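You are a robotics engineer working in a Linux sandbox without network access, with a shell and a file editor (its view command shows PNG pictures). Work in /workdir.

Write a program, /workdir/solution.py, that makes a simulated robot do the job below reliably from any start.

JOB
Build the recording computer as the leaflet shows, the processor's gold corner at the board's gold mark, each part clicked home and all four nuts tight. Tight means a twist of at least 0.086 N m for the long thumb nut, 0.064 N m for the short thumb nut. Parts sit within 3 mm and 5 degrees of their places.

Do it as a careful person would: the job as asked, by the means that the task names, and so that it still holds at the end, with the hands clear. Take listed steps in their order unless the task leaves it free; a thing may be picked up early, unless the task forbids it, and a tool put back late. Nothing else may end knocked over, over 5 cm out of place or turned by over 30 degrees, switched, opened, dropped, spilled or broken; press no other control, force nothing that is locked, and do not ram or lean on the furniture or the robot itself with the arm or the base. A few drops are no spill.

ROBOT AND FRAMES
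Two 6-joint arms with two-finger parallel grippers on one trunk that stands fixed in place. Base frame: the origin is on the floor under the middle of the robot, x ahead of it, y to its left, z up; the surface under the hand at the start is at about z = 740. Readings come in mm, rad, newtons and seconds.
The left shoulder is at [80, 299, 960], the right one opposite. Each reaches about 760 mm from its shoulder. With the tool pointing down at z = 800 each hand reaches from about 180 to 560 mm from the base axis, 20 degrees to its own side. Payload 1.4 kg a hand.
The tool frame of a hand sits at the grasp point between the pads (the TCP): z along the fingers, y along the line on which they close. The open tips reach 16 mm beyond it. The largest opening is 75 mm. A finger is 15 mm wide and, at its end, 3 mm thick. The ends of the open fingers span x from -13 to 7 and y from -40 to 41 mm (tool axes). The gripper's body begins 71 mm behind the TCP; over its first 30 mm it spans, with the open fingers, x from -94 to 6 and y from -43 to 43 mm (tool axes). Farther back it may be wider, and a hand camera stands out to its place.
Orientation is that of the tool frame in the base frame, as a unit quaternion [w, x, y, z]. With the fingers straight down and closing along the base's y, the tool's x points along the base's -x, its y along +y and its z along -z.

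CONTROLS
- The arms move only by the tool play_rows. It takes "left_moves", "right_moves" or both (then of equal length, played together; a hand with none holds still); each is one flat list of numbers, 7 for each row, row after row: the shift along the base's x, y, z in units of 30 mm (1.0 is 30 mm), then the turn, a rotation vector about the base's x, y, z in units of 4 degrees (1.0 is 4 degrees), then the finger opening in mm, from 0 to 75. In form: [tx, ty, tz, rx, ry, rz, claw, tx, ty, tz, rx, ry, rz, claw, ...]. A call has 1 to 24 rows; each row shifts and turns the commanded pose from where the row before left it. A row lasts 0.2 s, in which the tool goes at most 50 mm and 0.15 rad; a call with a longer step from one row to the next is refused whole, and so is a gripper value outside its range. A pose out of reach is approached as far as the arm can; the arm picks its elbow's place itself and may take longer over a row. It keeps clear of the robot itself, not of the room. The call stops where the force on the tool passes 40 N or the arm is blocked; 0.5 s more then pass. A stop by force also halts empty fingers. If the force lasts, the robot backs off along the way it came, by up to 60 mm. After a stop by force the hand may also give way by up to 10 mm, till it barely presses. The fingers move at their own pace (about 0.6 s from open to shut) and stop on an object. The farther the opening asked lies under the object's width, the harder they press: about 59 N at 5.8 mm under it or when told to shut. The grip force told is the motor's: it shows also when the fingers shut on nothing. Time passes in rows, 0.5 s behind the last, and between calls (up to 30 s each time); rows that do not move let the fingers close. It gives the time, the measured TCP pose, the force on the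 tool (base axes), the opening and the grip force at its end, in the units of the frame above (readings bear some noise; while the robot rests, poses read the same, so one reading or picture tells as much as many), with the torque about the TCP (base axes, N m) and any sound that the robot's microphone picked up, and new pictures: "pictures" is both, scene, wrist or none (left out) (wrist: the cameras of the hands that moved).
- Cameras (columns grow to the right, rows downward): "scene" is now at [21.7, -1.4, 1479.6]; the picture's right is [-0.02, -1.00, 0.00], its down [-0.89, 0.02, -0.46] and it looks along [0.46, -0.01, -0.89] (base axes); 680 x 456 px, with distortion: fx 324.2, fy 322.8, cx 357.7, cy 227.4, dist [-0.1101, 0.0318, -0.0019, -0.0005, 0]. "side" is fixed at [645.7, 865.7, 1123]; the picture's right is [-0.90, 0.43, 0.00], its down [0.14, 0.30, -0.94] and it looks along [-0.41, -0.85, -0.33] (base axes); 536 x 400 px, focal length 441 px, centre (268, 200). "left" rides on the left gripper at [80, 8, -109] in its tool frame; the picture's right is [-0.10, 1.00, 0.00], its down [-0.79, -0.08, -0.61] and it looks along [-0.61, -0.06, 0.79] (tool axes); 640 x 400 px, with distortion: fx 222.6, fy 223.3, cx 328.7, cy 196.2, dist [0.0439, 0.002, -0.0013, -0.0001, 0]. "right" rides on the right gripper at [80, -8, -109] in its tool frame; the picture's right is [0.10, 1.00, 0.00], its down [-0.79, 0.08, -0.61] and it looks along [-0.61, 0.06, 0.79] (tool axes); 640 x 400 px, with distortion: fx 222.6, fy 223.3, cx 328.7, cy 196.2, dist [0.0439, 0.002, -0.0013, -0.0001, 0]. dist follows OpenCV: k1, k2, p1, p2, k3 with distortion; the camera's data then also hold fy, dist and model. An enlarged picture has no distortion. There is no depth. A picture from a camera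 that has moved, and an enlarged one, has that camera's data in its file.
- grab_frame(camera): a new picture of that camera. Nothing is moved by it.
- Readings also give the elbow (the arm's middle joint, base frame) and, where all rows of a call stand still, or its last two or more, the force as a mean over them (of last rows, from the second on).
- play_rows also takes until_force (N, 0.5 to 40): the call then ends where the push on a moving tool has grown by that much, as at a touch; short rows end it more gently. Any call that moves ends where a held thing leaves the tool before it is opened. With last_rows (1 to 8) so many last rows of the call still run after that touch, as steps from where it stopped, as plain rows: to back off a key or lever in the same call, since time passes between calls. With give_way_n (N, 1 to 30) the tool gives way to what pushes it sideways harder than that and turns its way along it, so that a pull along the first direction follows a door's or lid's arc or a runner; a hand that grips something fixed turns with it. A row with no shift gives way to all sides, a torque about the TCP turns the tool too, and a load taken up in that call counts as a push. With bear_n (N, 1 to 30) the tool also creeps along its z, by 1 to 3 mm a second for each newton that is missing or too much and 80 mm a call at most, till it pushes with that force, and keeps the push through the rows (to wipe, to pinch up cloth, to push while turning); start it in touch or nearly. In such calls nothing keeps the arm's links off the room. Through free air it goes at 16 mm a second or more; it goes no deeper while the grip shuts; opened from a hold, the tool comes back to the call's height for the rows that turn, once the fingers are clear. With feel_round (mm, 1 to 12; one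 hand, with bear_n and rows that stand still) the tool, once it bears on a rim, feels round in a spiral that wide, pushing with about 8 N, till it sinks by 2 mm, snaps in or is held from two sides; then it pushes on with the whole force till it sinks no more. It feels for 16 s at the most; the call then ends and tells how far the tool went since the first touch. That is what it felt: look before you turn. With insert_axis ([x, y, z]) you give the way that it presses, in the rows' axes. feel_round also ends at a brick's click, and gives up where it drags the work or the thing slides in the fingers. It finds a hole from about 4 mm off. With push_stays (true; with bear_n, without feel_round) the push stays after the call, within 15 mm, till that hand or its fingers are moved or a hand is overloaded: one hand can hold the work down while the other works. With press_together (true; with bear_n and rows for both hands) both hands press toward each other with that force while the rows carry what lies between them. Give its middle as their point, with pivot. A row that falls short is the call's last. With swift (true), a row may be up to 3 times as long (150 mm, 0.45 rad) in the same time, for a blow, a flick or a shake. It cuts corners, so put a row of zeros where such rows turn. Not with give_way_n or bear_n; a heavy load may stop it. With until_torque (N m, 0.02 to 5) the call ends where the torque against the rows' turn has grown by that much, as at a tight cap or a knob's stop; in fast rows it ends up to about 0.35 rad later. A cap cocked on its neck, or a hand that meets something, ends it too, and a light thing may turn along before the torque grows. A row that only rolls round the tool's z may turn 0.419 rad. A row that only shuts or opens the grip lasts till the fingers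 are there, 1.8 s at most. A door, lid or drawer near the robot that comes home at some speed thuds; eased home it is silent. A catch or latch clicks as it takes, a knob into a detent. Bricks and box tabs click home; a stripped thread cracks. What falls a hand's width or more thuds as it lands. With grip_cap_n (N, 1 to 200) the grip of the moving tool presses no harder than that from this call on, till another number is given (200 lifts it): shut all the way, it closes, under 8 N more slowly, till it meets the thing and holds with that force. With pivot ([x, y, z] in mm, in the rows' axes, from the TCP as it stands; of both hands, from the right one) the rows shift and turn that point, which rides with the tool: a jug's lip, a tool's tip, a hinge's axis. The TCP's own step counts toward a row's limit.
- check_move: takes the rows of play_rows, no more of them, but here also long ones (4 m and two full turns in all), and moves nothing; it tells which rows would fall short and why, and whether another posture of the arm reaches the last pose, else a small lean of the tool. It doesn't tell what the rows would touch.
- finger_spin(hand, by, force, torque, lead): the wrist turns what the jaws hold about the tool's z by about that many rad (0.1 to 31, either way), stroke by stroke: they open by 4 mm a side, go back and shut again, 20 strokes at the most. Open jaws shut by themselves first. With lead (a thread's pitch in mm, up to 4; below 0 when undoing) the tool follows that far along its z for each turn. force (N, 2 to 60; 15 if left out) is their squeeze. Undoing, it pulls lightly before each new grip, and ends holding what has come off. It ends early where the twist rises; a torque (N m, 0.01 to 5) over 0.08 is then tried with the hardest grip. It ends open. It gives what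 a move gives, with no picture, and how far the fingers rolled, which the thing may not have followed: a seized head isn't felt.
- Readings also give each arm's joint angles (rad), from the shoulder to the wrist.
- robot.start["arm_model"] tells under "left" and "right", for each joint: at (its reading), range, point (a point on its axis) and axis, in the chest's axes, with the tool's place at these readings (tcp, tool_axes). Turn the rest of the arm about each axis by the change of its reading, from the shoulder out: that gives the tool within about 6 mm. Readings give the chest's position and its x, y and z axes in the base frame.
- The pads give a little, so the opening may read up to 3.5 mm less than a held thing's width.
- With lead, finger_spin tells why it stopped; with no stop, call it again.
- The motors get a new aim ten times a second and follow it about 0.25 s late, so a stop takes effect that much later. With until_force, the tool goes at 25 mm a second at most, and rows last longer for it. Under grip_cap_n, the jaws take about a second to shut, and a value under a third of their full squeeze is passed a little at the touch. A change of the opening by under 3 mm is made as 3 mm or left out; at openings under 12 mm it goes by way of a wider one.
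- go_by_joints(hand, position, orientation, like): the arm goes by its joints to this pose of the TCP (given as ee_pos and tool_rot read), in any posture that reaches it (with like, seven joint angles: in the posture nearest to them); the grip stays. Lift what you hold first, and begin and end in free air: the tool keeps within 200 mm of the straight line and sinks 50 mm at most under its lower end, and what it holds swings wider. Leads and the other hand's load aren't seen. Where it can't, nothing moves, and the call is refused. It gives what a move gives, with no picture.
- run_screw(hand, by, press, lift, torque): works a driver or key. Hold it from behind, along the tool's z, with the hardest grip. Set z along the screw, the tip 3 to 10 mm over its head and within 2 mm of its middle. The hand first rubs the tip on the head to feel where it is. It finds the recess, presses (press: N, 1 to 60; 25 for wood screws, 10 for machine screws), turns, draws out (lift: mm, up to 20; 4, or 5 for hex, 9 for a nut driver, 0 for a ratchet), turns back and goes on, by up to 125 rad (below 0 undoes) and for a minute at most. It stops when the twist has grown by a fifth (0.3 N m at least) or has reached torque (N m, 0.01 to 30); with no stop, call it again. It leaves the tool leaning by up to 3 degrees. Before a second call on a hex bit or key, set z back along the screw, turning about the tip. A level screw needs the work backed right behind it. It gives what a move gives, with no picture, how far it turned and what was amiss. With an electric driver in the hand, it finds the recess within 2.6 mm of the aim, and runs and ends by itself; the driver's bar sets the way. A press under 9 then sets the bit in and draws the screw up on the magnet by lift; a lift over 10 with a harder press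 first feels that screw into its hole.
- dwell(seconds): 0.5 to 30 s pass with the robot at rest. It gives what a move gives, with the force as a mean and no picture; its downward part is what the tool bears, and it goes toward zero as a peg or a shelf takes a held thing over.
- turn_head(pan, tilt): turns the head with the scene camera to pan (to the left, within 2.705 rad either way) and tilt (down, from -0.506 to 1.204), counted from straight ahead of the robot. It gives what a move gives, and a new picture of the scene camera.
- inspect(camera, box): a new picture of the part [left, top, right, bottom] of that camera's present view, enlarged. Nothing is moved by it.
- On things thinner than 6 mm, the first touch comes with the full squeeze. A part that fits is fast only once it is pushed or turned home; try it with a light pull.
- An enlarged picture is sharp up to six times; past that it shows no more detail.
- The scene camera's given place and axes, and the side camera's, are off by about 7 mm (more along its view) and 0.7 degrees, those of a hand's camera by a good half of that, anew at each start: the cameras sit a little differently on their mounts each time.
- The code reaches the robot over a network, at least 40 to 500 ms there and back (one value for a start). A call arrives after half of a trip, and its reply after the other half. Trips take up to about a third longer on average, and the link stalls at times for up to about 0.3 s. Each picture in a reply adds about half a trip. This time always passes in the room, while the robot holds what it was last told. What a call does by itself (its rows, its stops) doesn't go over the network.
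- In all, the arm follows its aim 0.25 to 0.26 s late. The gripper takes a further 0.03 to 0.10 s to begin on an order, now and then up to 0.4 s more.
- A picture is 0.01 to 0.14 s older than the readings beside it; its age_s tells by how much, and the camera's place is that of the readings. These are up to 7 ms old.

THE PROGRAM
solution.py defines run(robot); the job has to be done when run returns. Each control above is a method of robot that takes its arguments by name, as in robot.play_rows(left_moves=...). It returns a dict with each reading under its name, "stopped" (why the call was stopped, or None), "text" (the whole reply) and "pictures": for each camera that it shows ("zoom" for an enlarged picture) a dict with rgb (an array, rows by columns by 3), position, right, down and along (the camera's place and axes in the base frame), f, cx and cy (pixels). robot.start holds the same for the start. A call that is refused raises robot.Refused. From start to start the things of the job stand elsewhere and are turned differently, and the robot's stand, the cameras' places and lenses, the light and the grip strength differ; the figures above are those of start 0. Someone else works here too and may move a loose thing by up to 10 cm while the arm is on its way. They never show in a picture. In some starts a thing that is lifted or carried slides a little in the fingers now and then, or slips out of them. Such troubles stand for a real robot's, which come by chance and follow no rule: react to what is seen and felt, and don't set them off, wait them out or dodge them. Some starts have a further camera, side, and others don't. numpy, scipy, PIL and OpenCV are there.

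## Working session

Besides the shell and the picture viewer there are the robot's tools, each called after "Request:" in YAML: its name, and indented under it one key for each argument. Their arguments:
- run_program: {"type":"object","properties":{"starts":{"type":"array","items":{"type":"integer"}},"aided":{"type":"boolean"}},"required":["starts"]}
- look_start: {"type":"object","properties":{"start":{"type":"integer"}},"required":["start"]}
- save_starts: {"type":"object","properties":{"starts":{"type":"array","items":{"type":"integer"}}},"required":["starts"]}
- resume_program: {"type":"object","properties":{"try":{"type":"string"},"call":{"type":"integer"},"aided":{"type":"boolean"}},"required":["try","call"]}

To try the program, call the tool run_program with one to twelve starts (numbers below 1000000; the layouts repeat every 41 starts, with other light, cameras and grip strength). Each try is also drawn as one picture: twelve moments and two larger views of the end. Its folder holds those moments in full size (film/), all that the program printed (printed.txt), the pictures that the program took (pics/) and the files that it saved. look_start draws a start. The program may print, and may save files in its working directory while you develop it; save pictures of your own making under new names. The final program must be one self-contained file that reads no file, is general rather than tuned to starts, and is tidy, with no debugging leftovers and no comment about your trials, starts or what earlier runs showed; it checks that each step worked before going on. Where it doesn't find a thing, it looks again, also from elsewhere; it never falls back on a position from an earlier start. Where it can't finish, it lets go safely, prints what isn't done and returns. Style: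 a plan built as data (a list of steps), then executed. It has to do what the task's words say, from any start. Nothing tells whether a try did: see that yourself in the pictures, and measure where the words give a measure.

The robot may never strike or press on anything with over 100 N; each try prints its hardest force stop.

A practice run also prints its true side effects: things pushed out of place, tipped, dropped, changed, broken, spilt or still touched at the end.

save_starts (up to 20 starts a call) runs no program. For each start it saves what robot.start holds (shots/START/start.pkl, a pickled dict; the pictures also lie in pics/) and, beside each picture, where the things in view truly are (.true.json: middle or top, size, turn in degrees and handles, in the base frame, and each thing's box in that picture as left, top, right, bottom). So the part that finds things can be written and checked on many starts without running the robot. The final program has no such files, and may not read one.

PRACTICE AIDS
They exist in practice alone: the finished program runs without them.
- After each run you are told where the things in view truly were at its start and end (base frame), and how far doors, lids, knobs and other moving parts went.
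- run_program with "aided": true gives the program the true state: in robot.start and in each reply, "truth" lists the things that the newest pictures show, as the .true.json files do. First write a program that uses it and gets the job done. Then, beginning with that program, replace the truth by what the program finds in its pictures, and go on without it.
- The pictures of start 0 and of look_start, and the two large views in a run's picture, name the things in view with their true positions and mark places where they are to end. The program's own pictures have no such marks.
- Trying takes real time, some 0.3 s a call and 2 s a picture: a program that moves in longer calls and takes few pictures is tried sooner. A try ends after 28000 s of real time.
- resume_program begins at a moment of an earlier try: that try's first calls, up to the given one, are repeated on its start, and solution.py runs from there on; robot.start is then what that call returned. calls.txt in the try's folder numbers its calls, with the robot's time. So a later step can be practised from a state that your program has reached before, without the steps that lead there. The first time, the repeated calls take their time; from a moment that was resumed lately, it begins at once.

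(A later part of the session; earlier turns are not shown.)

View /workdir/v/s.png

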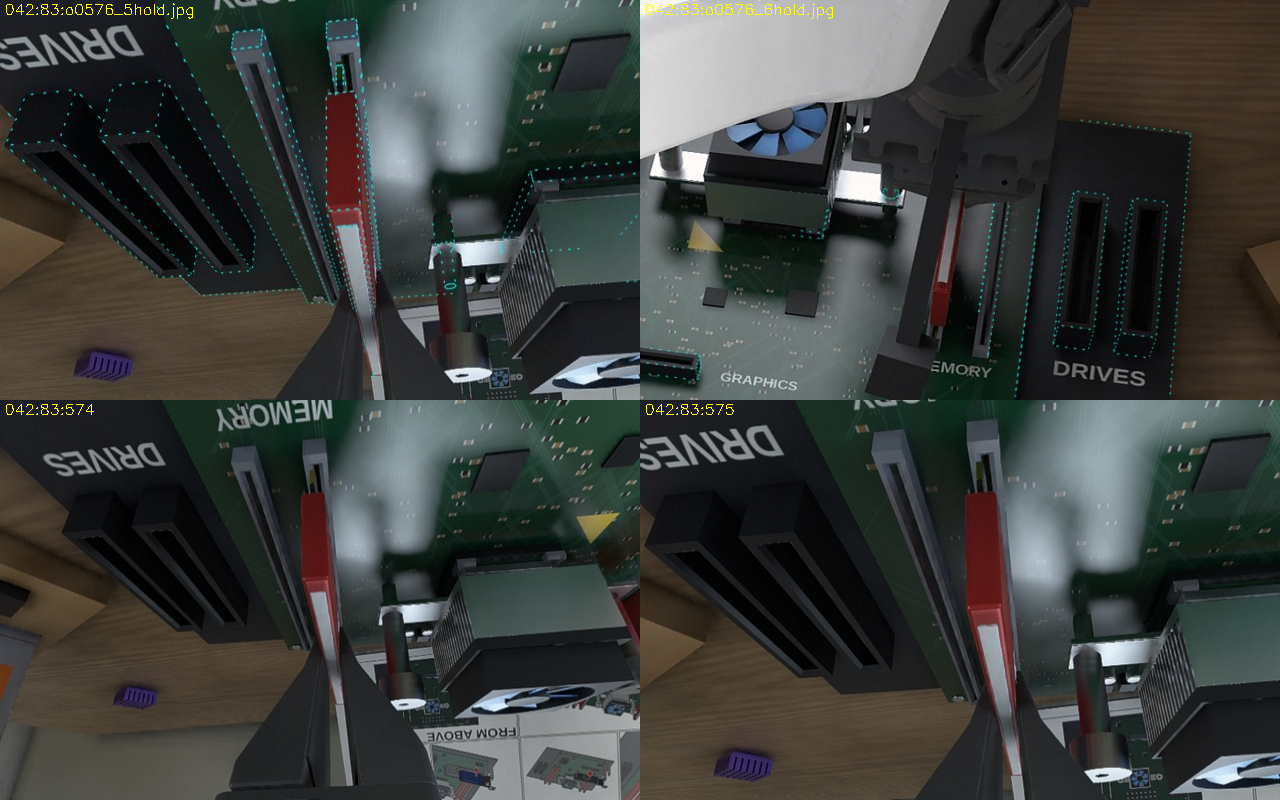

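```bash
cd /workdir; wc -l src/*
```

```text
      0 src/__pycache__
    265 src/a_geometry.py
    325 src/b_models.py
    467 src/c_vision.py
    307 src/d_finding.py
     51 src/devlog.py
    362 src/e_arm.py
    273 src/f_bench.py
    321 src/g_planning.py
    508 src/h_skills.py
      6 src/header.txt
    100 src/i_job.py
   2985 total
```

```bash
cd /workdir; cat src/h_skills.py
```

```text
from g_planning import *

CALIBRATION_VIEWS = [(0.5, 0, (330, 330, 950)), (-0.5, 0.3, (420, 400, 930)), (1.2, 0, (360, 200, 930)), (0.5, 0, (330, 330, 950))]
SEARCH_SPOTS = [(175, y) for y in (-330, -150, -500, 330, 500, 100)] + list(itertools.product((380, 590), (-400, 400, 0)))
AROUND = [(0, 0), (-90, 0), (70, 70), (70, -70)]
EASY = 245, 600     # the span of x in which seats are easily reached
DRAW = 36.0         # mm by which the frame may be drawn from where it stood
PITCH = 0.7         # mm that a nut sinks in a turn
FIRM = (3, 6, 9, 12, 16, 20, 24, 28)        # N with which a part is pushed, stage by stage, till it clicks
GENTLE = FIRM[:3]
ROCKING = [(1, 0), (1, 0), (-1, 0), (-1, 0), (0, 1), (0, 1), (0, -1), (0, -1), (0, 0)]
SQUEEZE = 34.0      # N of the grip that turns a nut; the fingers slip on it at about 0.22 N m
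TIGHT = 0.15        # N m at which a nut counts as tight
PECKS = [(r * np.cos(a), r * np.sin(a)) for r, a in zip([0] * 2 + [0.7] * 3 + [1.4] * 3, rad([0, 0, 0, 120, 240, 60, 180, 300]))]


# ---------------------------------------------------------------- what the hands can do

class Worker:
    """Moves, takes, seats and tightens, and checks each of these."""

    def __init__(self, robot, kinds):
        self.rig = Rig(robot)
        self.bench = Bench(self.rig, kinds)
        self.spoiled = []           # arms and tool poses with which something went wrong in the present step
        self.attempt = None         # the arm and tool pose that are being tried
        self.sought = None          # the part that is being fetched, till it has been caught
        self.setbacks = 0           # how often the present step has gone wrong

    # moving

    @staticmethod
    def parking(arm):
        return downward(-0.3 * arm.side, 0.15, (215, -560 * arm.side, 1000))

    def other(self, arm):
        return self.rig.arms[arm is self.rig.arms[0]]

    def check(self, arm):
        """Makes sure that the held thing is still in the hand."""
        if arm.held and not arm.has_hold():
            if arm.width > 0.3 * arm.grasped[2] + 1:
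                arm.grasped = arm.hold, 1.0, arm.width
                raise Unseen(f"the {arm.held.kind.name} has turned in the hand")
            thing, arm.held, self.attempt = arm.held, None, None
            self.bench.strike_off(thing)
            raise Astray(f"the {thing.kind.name} has left the hand")

    def arrive(self, arm, reply, target):
        """Makes sure that a move through free air has arrived; if the arm has only drifted, it goes on from where it is."""
        for last in (False, True):
            self.check(arm)
            if reply["stopped"] in (None, "out of reach") and np.dot(apart(arm.pose, target), (1, 3)) < 18:
                return
            LOG("  drift", ST(target, arm.pose), arm.read("force"), reply["stopped"])
            if last or reply["stopped"] or norm(arm.read("force")) > 14:
                arm.play([arm.reading])
                raise Trouble(f"the {arm.hand} arm did not get there")
            self.rig.call("dwell", seconds=3)
            arm.command, arm.trail = arm.reading, np.zeros(6)
            reply = arm.go(target, 5, until_force=14)

    def move(self, arm, target, pace=8.0, mm=None):
        """A short, straight move; it ends within so many mm if these are given."""
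        self.arrive(arm, arm.go(target, pace), target)
        if mm:
            arm.settle(target, mm)

    def travel(self, arm, target, opening=None, alone=True):
        """Goes to a pose on a way clear of all things; the other arm makes room first."""
        other = self.other(arm)
        if alone and not other.held:
            self.park(other)
        arm.trail, arm.opening = np.zeros(6), arm.opening if opening is None else opening
        way = find_way(arm, target, self.bench.bodies(arm.held) + other.bodies(other.pose))
        LOG(" travel", arm.hand, len(way), target[:3, 3], "tilt %.0f" % np.degrees(np.arccos(np.clip(-target[2, 2], -1, 1))))
        if DROP(arm, [tool_pose(arm.side, q) for q in way]): self.check(arm)  # dev
        self.arrive(arm, arm.play([tool_pose(arm.side, q) for q in way]), target)
        if len(way) > 10 and np.dot(apart(arm.command, arm.reading), (1, 3)) > 5:
            arm.command = arm.reading

    def park(self, arm):
        if apart(arm.pose, self.parking(arm))[0] > 45:
            self.travel(arm, self.parking(arm), alone=False)

    # looking

    def look_round(self, step):
        """Clears the head's view and surveys the table."""
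        for arm in self.rig.arms:
            arm.go(self.parking(arm), 36)
        self.bench.survey()

    def calibrate(self, step):
        """Teaches each arm where it truly is."""
        for arm in self.rig.arms:
            for count, (yaw, tilt, (x, y, z)) in enumerate(CALIBRATION_VIEWS):
                self.travel(arm, downward(yaw * arm.side, tilt, (x, -y * arm.side, z + 20 * self.setbacks)))
                if not count:
                    arm.find_mount()
                self.bench.look(arm)

    def survey(self):
        for arm in self.rig.arms:
            self.park(arm)
        self.bench.survey()

    def view(self, point, *things):
        """Takes a hand's camera to a point, or to the things there. Gives the arm and its picture."""
        found = viewpoint(self.bench, np.array(point, float), *things)
        if found:
            with contextlib.suppress(Trouble):
                self.travel(*found, 75)
                return found[0], self.bench.look(found[0])
        return None, None

    def verify(self):
        """Takes a close look at each part that is in doubt, and forgets it if it is not there. True if all were there."""
        bench, count = self.bench, len(self.bench.things)
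        for thing in [thing for thing in bench.loose() if thing.doubtful]:
            arm, picture = self.view(thing.middle, thing)
            if arm:
                bench.verify(arm, picture, thing)
        return len(bench.things) == count

    def search(self, step):
        """Looks with the hands' cameras for the parts that the head has not surely found."""
        bench = self.bench
        if not self.verify():
            self.survey()
            self.verify()
        spots = [thing.spot[:2] + offset for thing in bench.lost for offset in AROUND] + SEARCH_SPOTS
        for spot in spots:
            picture = bench.missing() and self.view((*spot, TABLE))[1]
            if picture:
                DUMP("search", picture, bench.things, bench.lost)  # dev
                bench.things += Finder(picture, bench.bodies(), bench.ghosts).parts(bench.missing(), 0.55)
                bench.find_strays(StrayFinder(picture, bench.bodies(), bench.ghosts), 200)
                SHOT(picture, bench.bodies(), "search")
                self.verify()

    def sight(self, arm, thing, mm, others=()):
        """Finds a resting thing precisely with a hand's camera, and gives its pose."""
        picture = self.bench.look(arm)
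        if not (self.bench.sight(arm, thing, mm, others) or others and self.bench.sight(arm, thing, mm)):
            found = self.bench.seek(picture, thing)
            trouble = Trouble if found and norm(found.middle - thing.middle) < 15 else Astray
            raise trouble(f"the {thing.kind.name} is not as it was seen")
        return thing.pose

    # taking and putting

    def take(self, thing, stance, grasp, planner):
        """Takes a thing, from its rest or from the other hand, with the tool at a pose in the thing's frame."""
        arm, giver, pose = stance.arm, self.bench.holder(), thing.pose
        self.attempt = arm, stance.tool
        lift = stance.lift(thing.kind)
        afar = [self.bench.head_view(thing.surround(12))] if thing.rest.mm > 2 and not giver else []
        actual = replace(stance, place=pose, likeness=grasp @ inv(stance.grasp.pose))
        self.travel(arm, stance.away(max(HOVER, lift + 0.4 * HOVER)) @ actual.tool, planner.opening(stance))
        for doubt in (5, 1.5):
            if giver:
                pose = self.bench.sight_held(arm, giver, pose, doubt)
            elif doubt == 5 or hidden([OVERHANG], (arm.pose @ arm.mount)[:3, 3], apply(pose, thing.kind.shape.wire), 3).mean() < 0.4:
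                pose = self.sight(arm, thing, doubt, afar)
            actual.place = pose
            if not giver and (apart(actual.tool, stance.tool)[1] > 35 or arm.calibration.room(actual.tool) < 0
                              or np.isinf(planner.tightness(actual, grace=2))):
                raise Trouble(f"the {thing.kind.name} needs another grasp")
            self.move(arm, stance.away(lift) @ actual.tool, 6, 0.7 + doubt / 5)
        reply = arm.go(actual.tool, 4, until_force=16)
        LOG("  approach", round(lift), arm.opening, reply["stopped"], arm.read("force"), ST(actual.tool, arm.pose))
        if reply["stopped"] and apart(arm.pose, actual.tool)[0] > 4:
            self.move(arm, stance.away(lift) @ actual.tool)
            raise Trouble(f"the fingers met something beside the {thing.kind.name}")
        arm.settle(actual.tool, 0.7)
        arm.grip(0, 12 if stance.lean else 200)
        centred = shift(z=-12) @ inv(grasp)
        arm.hold = shift(z=12) @ nudged(centred, step_to(centred, shift(z=-12) @ inv(arm.pose) @ pose) * (0, 1, 0, 1, 0, 1))
        if stance.lean:
            arm.go(shift(z=16) @ actual.tool, 2)
            LOG("  drawn", np.degrees(stance.lean), arm.width, arm.read("force"), ST(actual.tool, arm.pose))
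            arm.grip(0)
        LOG(" grip", arm.hand, arm.width, stance.grasp.width, "F", arm.read("force"), ST(pose @ grasp, arm.pose))
        if not stance.grasp.fits(arm.width):
            self.let_go(arm, planner.opening(stance), stance.away(lift))
            raise Astray(f"the {thing.kind.name} was not caught")
        unsure = giver or stance.lean or thing.rest.mm > 2 or arm.doubt > 1.5
        arm.held, arm.grasped, self.sought = thing, (arm.hold, 1.0 if unsure else 0.25, arm.width), None
        if giver:
            giver.held = None
            giver.grip(min(giver.width + 12, 75))
            giver.go(giver.pose @ shift(z=-1.5 * HOVER), 8)
            self.park(giver)
        else:
            for way in [stance.away(mm) @ arm.pose for mm in [CLEAR] * bool(stance.slant) + [HOVER]]:
                self.move(arm, way)
        self.check(arm)
        self.bench.check_hold(arm, [arm.close_up(thing.surround(8))])

    def let_go(self, arm, opening, retreat):
        """Opens the fingers and makes a move away."""
        arm.held = None
        arm.grip(opening)
        self.move(arm, retreat @ arm.pose)

    def put_down(self, arm, place):
        """Sets the held thing down on the table, turned as in a pose."""
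        thing = arm.held
        place = shift(z=TABLE - apply(place, thing.kind.shape.wire)[:, 2].min()) @ place
        self.attempt = arm, place @ inv(arm.hold)
        self.travel(arm, shift(z=HOVER) @ place @ inv(arm.hold))
        self.bench.look(arm)
        with contextlib.suppress(Unseen):
            self.bench.check_hold(arm, [arm.close_up(thing.surround(8))])
        self.move(arm, shift(z=4) @ place @ inv(arm.hold), 8, 1.0)
        arm.go(shift(z=-0.5) @ place @ inv(arm.hold), 1.5, until_force=12)
        self.check(arm)
        self.let_go(arm, min(arm.width + 9, 75), shift(z=HOVER))
        thing.eye = thing.middle + Z
        thing.rest = min((rest for rest in thing.kind.rests if rest.height == 0), key=lambda rest: place[2, :3] @ rest.down,
                         default=thing.rest)
        thing.pose = thing.settled()

    def lay_aside(self, arm):
        """Puts the held thing down wherever that can be done."""
        thing = arm.held
        obstacles = self.bench.bodies(thing) + SURROUNDINGS
        for tilt, yaw, spot in itertools.product((0, 0.3, 0.6), (0, 0.8, -0.8), free_spots(self.bench, thing)):
            place = downward(yaw, tilt, (*spot, 0)) @ arm.hold
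            place = shift(z=TABLE - apply(place, thing.kind.shape.wire)[:, 2].min()) @ place
            tool = place @ inv(arm.hold)
            if (arm.calibration.room(tool) > 0.1 and clearance(arm.bodies(tool, 75), obstacles, 1) > 0
                    and clearance([(thing.kind.shape, place)], self.bench.bodies(thing), 12) > 10):
                return self.put_down(arm, place)
        raise Trouble(f"there is no room for the {thing.kind.name}")

    def choose(self, step):
        """The part for a step, its planner and the stances by which it gets to its seat."""
        holder, seat = self.bench.holder(), self.bench.frame.pose @ step.seat
        if holder and holder.held.kind is not step.kind: holder.held = holder.grip(75) and self.bench.strike_off(holder.held); raise Astray("wrong part")  # dev
        if not holder and (not self.bench.loose(step.kind) or any(thing.doubtful for thing in self.bench.loose(step.kind))):
            self.search(step)
        things = [holder.held] if holder else self.bench.loose(step.kind)
        if not things:
            self.bench.ghosts.clear()
            raise Astray(f"no {step.kind.name} is in sight")
        best = np.inf, None
        for least, thing in itertools.product((1.0, -2.0), sorted(things, key=lambda thing: norm(thing.middle - seat[:3, 3]))):
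            if best[0] < (2.5 if least > 0 else np.inf):
                break
            planner = Planner(self.bench, thing, seat, step.rise, self.spoiled, least)
            cost, stances = planner.route(holder)
            best = (cost, (thing, planner, stances)) if cost < best[0] else best
        LOG("route %.1f" % best[0], best[1] and [s.arm.hand[0] + "a" * s.in_air + "%.0f" % np.degrees(np.arccos(np.clip(-s.tool[2, 2], -1, 1))) for s in best[1][2]])
        if best[1]:
            return best[1]
        if holder:
            self.lay_aside(holder)
        else:
            arm = things[0].score < 1 and self.view(things[0].middle, things[0])[0]
            if arm:
                self.sight(arm, things[0], 5)
            else:
                self.bench.dismiss(things[0])
        raise Trouble(f"the {step.kind.name} cannot be brought to its place as it lies")

    def fetch(self, step):
        """Gets the part for a step into the hand that will seat it. Gives that arm and the part's pose in the frame."""
        thing, planner, stances = self.choose(step)
        frame, planned, self.sought = self.bench.frame.pose, thing.pose, None if self.bench.holder() else thing
        for take, put in zip(stances[::2], stances[1::2]):
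            grasp = inv(planned) @ take.square
            if take.arm.held is not thing:
                self.take(thing, take, grasp, planner)
            planned = put.tool @ inv(grasp)
            self.attempt = put.arm, put.tool
            if put is stances[-1]:
                return put.arm, inv(frame) @ planned
            if put.in_air:
                self.travel(put.arm, planned @ inv(put.arm.hold))
            else:
                self.put_down(put.arm, planned)
                thing.pose = planned = put.place
                thing.rest = min((rest for rest in thing.kind.rests if rest.height == 0), key=lambda rest: planned[2, :3] @ rest.down)

    # seating

    def align(self, arm, seat, rise):
        """Brings the held part just over its seat. Gives the seat's pose as that arm sees it."""
        thing = arm.held
        foot = thing.kind.shape.wire
        self.bench.follow_frame()
        self.travel(arm, shift(z=rise + HOVER) @ self.bench.frame.pose @ seat @ inv(arm.hold))
        for _ in range(5):
            pictures, frame = self.bench.views(arm, np.vstack([thing.surround(6), thing.surround(2, self.bench.frame.pose @ seat)]))
            self.bench.check_hold(arm, pictures)
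            target = shift(z=rise + 3) @ frame @ seat
            miss = norm((apply(thing.pose, foot) - apply(target, foot)) * (1, 1, 0.4), axis=1).max()
            LOG("  miss %.2f" % miss, ST(target, thing.pose))
            if arm.calibration.room(target @ inv(arm.hold)) < 0:
                raise Trouble(f"the {thing.kind.name} has turned in the hand")
            if miss > 2.5:
                self.move(arm, target @ inv(arm.hold), 6, 0.8)
            else:
                arm.settle(target @ inv(arm.hold), 0.5)
                break
        return frame @ seat

    def sink(self, arm, level, step):
        """Lowers the held part towards a level of the tool, at first only just past the rim; True if it got down."""
        rim = step.rise - step.thread
        last = (min(rim - 2, 4), 9 if rim < 8 else max(3.5, rim - 10)) if step.clicks else (-1.5, min(0.4 * rim, 3.5) + 1.5)
        for depth, allowed in [(rim - 5.5, 3.2)] * (rim > 8) + [last]:
            if arm.pose[2, 3] - level[2, 3] > depth + 1:
                arm.go(shift(z=depth) @ level, 2, until_force=12)
                self.check(arm)
            LOG(" lower", "h %.1f" % (arm.pose[2, 3] - level[2, 3]), "F", arm.read("force"), arm.read("wrist_torque") * 10, ST(level, arm.pose), self.rig.sounds)
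            if arm.pose[2, 3] - level[2, 3] > depth + allowed:
                return False
        return True

    def rock(self, arm, level, pushes):
        """Pushes the held part down with each of the forces and rocks it a little, till it clicks. True if it did."""
        height, sideways = max(arm.pose[2, 3] - level[2, 3], 0), (level @ arm.hold)[:3, :2]
        flex = 0.95 - 0.75 * level[2, 2] ** 2
        for push in pushes:
            base = shift(z=height - min(push / 6, 2, height)) @ level
            reply = arm.play([arm.command_for(base, min(push / 2, 4) * sideways @ way - push * Z) for way in ROCKING])
            LOG("  press", push, arm.read("force"), arm.read("wrist_torque") * 10, ST(level, arm.pose), self.rig.sounds, reply["stopped"])
            if reply["stopped"] or "snap" in self.rig.sounds or norm(arm.read("force")) > 32:
                break
            height = np.clip(arm.pose[2, 3] - level[2, 3] + flex * push, min(height, 4), height)
        base = shift(z=0.5) @ level if "snap" in self.rig.sounds else base
        arm.play([arm.command_for(base, -push * share * Z * (not reply["stopped"])) for share in (1, 0.7, 0.4, 0.15, 0)])
        self.check(arm)
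        return "snap" in self.rig.sounds

    def on_stud(self, arm, seat):
        """Whether the held nut is round its stud rather than beside it."""
        pictures, frame = self.bench.views(arm, arm.held.surround(10))
        self.bench.check_hold(arm, pictures)
        LOG("  on stud", ST(frame @ seat, arm.held.pose))
        return norm((inv(frame @ seat) @ arm.held.pose)[:2, 3]) < 3.5

    def insert(self, arm, level, step):
        """Brings the held part from just over its seat down to a level of the tool. True if it got home."""
        self.rig.sounds = ""
        if not self.sink(arm, level, step):
            if self.rock(arm, level, GENTLE):
                return True
            if not self.sink(arm, level, step):
                return False
        if step.thread:
            return self.on_stud(arm, step.seat)
        return self.rock(arm, level, FIRM if step.clicks else GENTLE) or not step.clicks

    def fit(self, step):
        """Fetches a part and seats it, aiming a little aside if it does not go in; a nut is only put on its stud."""
        arm, seat = self.fetch(step)
        thing, rested = arm.held, shift(z=step.thread)
        for x, y in PECKS:
            level = rested @ self.align(arm, shift(x, y) @ seat, step.rise) @ inv(arm.hold)
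            if self.insert(arm, level, step):
                break
            self.move(arm, shift(z=step.rise + 12 - arm.pose[2, 3] + level[2, 3]) @ arm.pose, 4)
            arm.grasped = arm.hold, 1.0, arm.grasped[2]
        else:
            raise Trouble(f"the {thing.kind.name} does not go home")
        retreat = shift(z=max(HOVER, lift_for(arm.pose, thing.body)))
        arm.held, thing.seat, thing.pose = None, rested @ seat, self.bench.frame.pose @ rested @ seat
        self.let_go(arm, min(arm.grasped[2] + 8, 75), retreat)
        self.bench.follow_frame()
        self.confirm(arm, thing, step)

    def confirm(self, arm, thing, step):
        """Checks by eye that a part that has been let go sits in its seat; if not, it counts as loose again."""
        off = self.bench.measure(arm, thing, thing.seat, 1.5, 1.5)
        if off is None and not step.clicks:
            self.bench.strike_off(thing)
            raise Astray(f"the {thing.kind.name} is not in its seat")
        aside, height, lean = (4, 4, 6) if step.clicks else (2, 3 if step.thread else 1.6, 4)
        if off is not None and (norm(off[:2, 3]) > aside or not -4 < off[2, 3] < height or off[2, 2] < np.cos(rad(lean))):
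            thing.pose, thing.seat, thing.eye = thing.pose @ off, None, thing.middle + Z
            thing.rest = Rest(-Z, thing.pose[2, 3] - TABLE, 2, 2.5)
            raise Trouble(f"the {thing.kind.name} sits askew")

    def draw(self, step):
        """Draws the frame a little by its heat sink, if the step's places lie too near to the trunk or too far from it."""
        bench = self.bench
        bench.follow_frame()
        ahead = apply(bench.frame.pose, [(x, y, 0) for x, y in step.places])[:, 0]
        wanted = (EASY[0] - ahead.min()) * (ahead.min() < EASY[0] - 12) + (EASY[1] - ahead.max()) * (ahead.max() > EASY[1] + 12)
        wanted = np.clip(bench.frame.pose[0, 3] + wanted, *pm(DRAW, bench.home)) - bench.frame.pose[0, 3]
        loose = [thing.body for thing in bench.things[1:] if thing.seat is None and thing.kind is not BRINK]
        way = next((shift(mm) for mm in wanted * np.linspace(1, 0.3, 8)
                    if abs(mm) > 12 and clearance([(FRAME.shape, shift(mm) @ bench.frame.pose)], loose) > 10), None)
        LOG("draw", ahead.min(), ahead.max(), wanted, way is not None and way[0, 3])
        if way is None or self.setbacks > 1:
            return
        handle = next(thing for thing in bench.things if thing.kind is step.kind)
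        planner = Planner(bench, handle, handle.pose, 0, self.spoiled)
        stance = next((s for s in planner.ends("seat", planner.holds) if s.arm.calibration.room(way @ s.tool) > 0.1), None)
        if not stance:
            return
        arm, self.attempt, grasp = stance.arm, (stance.arm, stance.tool), inv(bench.frame.pose) @ stance.tool
        self.travel(arm, shift(z=stance.lift(step.kind) + 0.4 * HOVER) @ stance.tool, planner.opening(stance))
        tool = bench.views(arm, handle.surround(10))[1] @ grasp
        self.move(arm, tool, 6, 1.0)
        arm.grip(0)
        LOG("  drawn", arm.width, arm.read("force"), ST(tool, arm.pose))
        arm.go(way @ tool, 2)
        for _ in range(8):
            LOG("  drawn", arm.width, arm.read("force"), ST(tool, arm.pose))
            short = (way @ tool - arm.pose)[0, 3] + 6 * np.sign(way[0, 3])
            if short * np.sign(way[0, 3]) < 4 or norm(arm.read("force")) > 30:
                break
            arm.play(between(arm.command, shift(np.clip(0.6 * short, -9, 9)) @ arm.command, 1.5, 1))
        LOG("  drawn", arm.width, arm.read("force"), ST(tool, arm.pose))
        arm.play(between(arm.command, arm.reading, 6, 0.02))
        bench.move_frame(shift((arm.pose - tool)[0, 3]) @ bench.frame.pose)
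        self.let_go(arm, 75, shift(z=stance.lift(step.kind) + 0.4 * HOVER))
        self.survey()
        LOG("drawn by", bench.frame.pose[0, 3] - bench.home)
        if abs(bench.frame.pose[0, 3] - bench.home) > DRAW + 12:
            raise Trouble("the frame has slid too far")

    # screwing

    def stroke(self, arm, poses, axis):
        """Grips a nut at the first of the poses, turns it through them and lets go. True if it resisted."""
        arm.grip(0, SQUEEZE)
        if not 15 < arm.width < 21.5:
            self.let_go(arm, 28, shift(z=HOVER))
            raise Astray("the nut is not between the fingers")
        reply = arm.follow(poses[1:], until_torque=TIGHT)
        twist = arm.read("wrist_torque")[2] + np.cross(arm.pose[:3, 3] - axis, arm.read("force"))[2] / 1000
        LOG("  stroke %.2f" % twist, "F", arm.read("force"), arm.width, ST(poses[-1], arm.pose), self.rig.sounds, reply["stopped"])
        arm.grip(28)
        return twist > TIGHT or bool(reply["stopped"])

    def wind(self, arm, poses, axis, turns):
        """Turns a nut, stroke by stroke, till it resists twice in a row or for so many turns. Gives them and whether it did."""
        made, resisted = 0.0, 0
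        while True:
            resisted = resisted + 1 if self.stroke(arm, poses, axis) else 0
            reached = int(np.argmin([apart(arm.pose, pose)[1] for pose in poses]))
            made += reached * apart(*poses[:2])[1] / 360
            if resisted > 1 or made > turns:
                return made, resisted > 0
            self.arrive(arm, arm.follow(poses[reached::-1]), poses[0])

    def tighten(self, step):
        """Screws a nut down till the fingers slip on it, and checks that it has sunk onto its seat."""
        nut = next((thing for thing in self.bench.things if thing.kind is step.kind and thing.seat is not None
                    and apart(thing.seat, step.seat)[0] < 12), None)
        if not nut:
            self.fit(step)
            return self.tighten(step)
        self.bench.follow_frame()
        frame, seat = self.bench.frame.pose, step.seat
        found = Planner(self.bench, nut, frame @ seat, 0, self.spoiled).stroke()
        if not found:
            raise Trouble("there is no room to turn the nut")
        (stance, span), height = found, nut.seat[2, 3] - seat[2, 3]
        arm, self.attempt = stance.arm, (stance.arm, stance.tool)
        arc = [inv(frame) @ about((frame @ seat)[:3, 3], turn(Z * -a)) @ stance.tool
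               for a in np.linspace(0, span, math.ceil(span / 0.14) + 1)]
        LOG("strokes", arm.hand, round(np.degrees(span)), height)
        for _ in range(3):
            self.travel(arm, shift(z=HOVER) @ frame @ arc[0], 28)
            frame = self.bench.views(arm, nut.surround(15))[1]
            self.move(arm, frame @ arc[0], 6, 1.0)
            arm.trail = np.zeros(6)
            turns, resisted = self.wind(arm, [frame @ tool for tool in arc], (frame @ seat)[:3, 3], max(height, 0) / PITCH + 2)
            self.move(arm, shift(z=HOVER) @ arm.pose)
            self.bench.follow_frame()
            nut.seat = shift(z=max(height - turns * PITCH, 0) / 2) @ seat
            nut.pose = self.bench.frame.pose @ nut.seat
            off = self.bench.measure(arm, nut, seat, 0.3, (0.2, 0.2, 2.5))
            if off is None:
                self.bench.strike_off(nut)
                raise Astray("the nut has left its stud")
            if off[2, 3] < 1.8 and (resisted or height < 1.8):
                nut.seat = seat
                return
            height, nut.seat = off[2, 3], shift(z=off[2, 3]) @ seat
        raise Trouble("the nut does not get tight")

    # coming back from trouble

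    def recover(self, trouble):
        """Brings hands and knowledge into a state from which a step can be tried again."""
        self.spoiled += [self.attempt] if self.attempt else []
        self.attempt, self.setbacks = None, self.setbacks + 1
        for arm in self.rig.arms:
            if not arm.held and arm.opening == 0:
                arm.grip(arm.width + 10)
        holder = self.bench.holder()
        if isinstance(trouble, Unseen) and holder:
            thing = holder.held
            self.lay_aside(holder)
            self.bench.strike_off(thing)
        elusive = self.setbacks == 4 and self.sought in self.bench.things
        if elusive:
            self.bench.dismiss(self.sought)
        if elusive or isinstance(trouble, Astray):
            self.survey()
```

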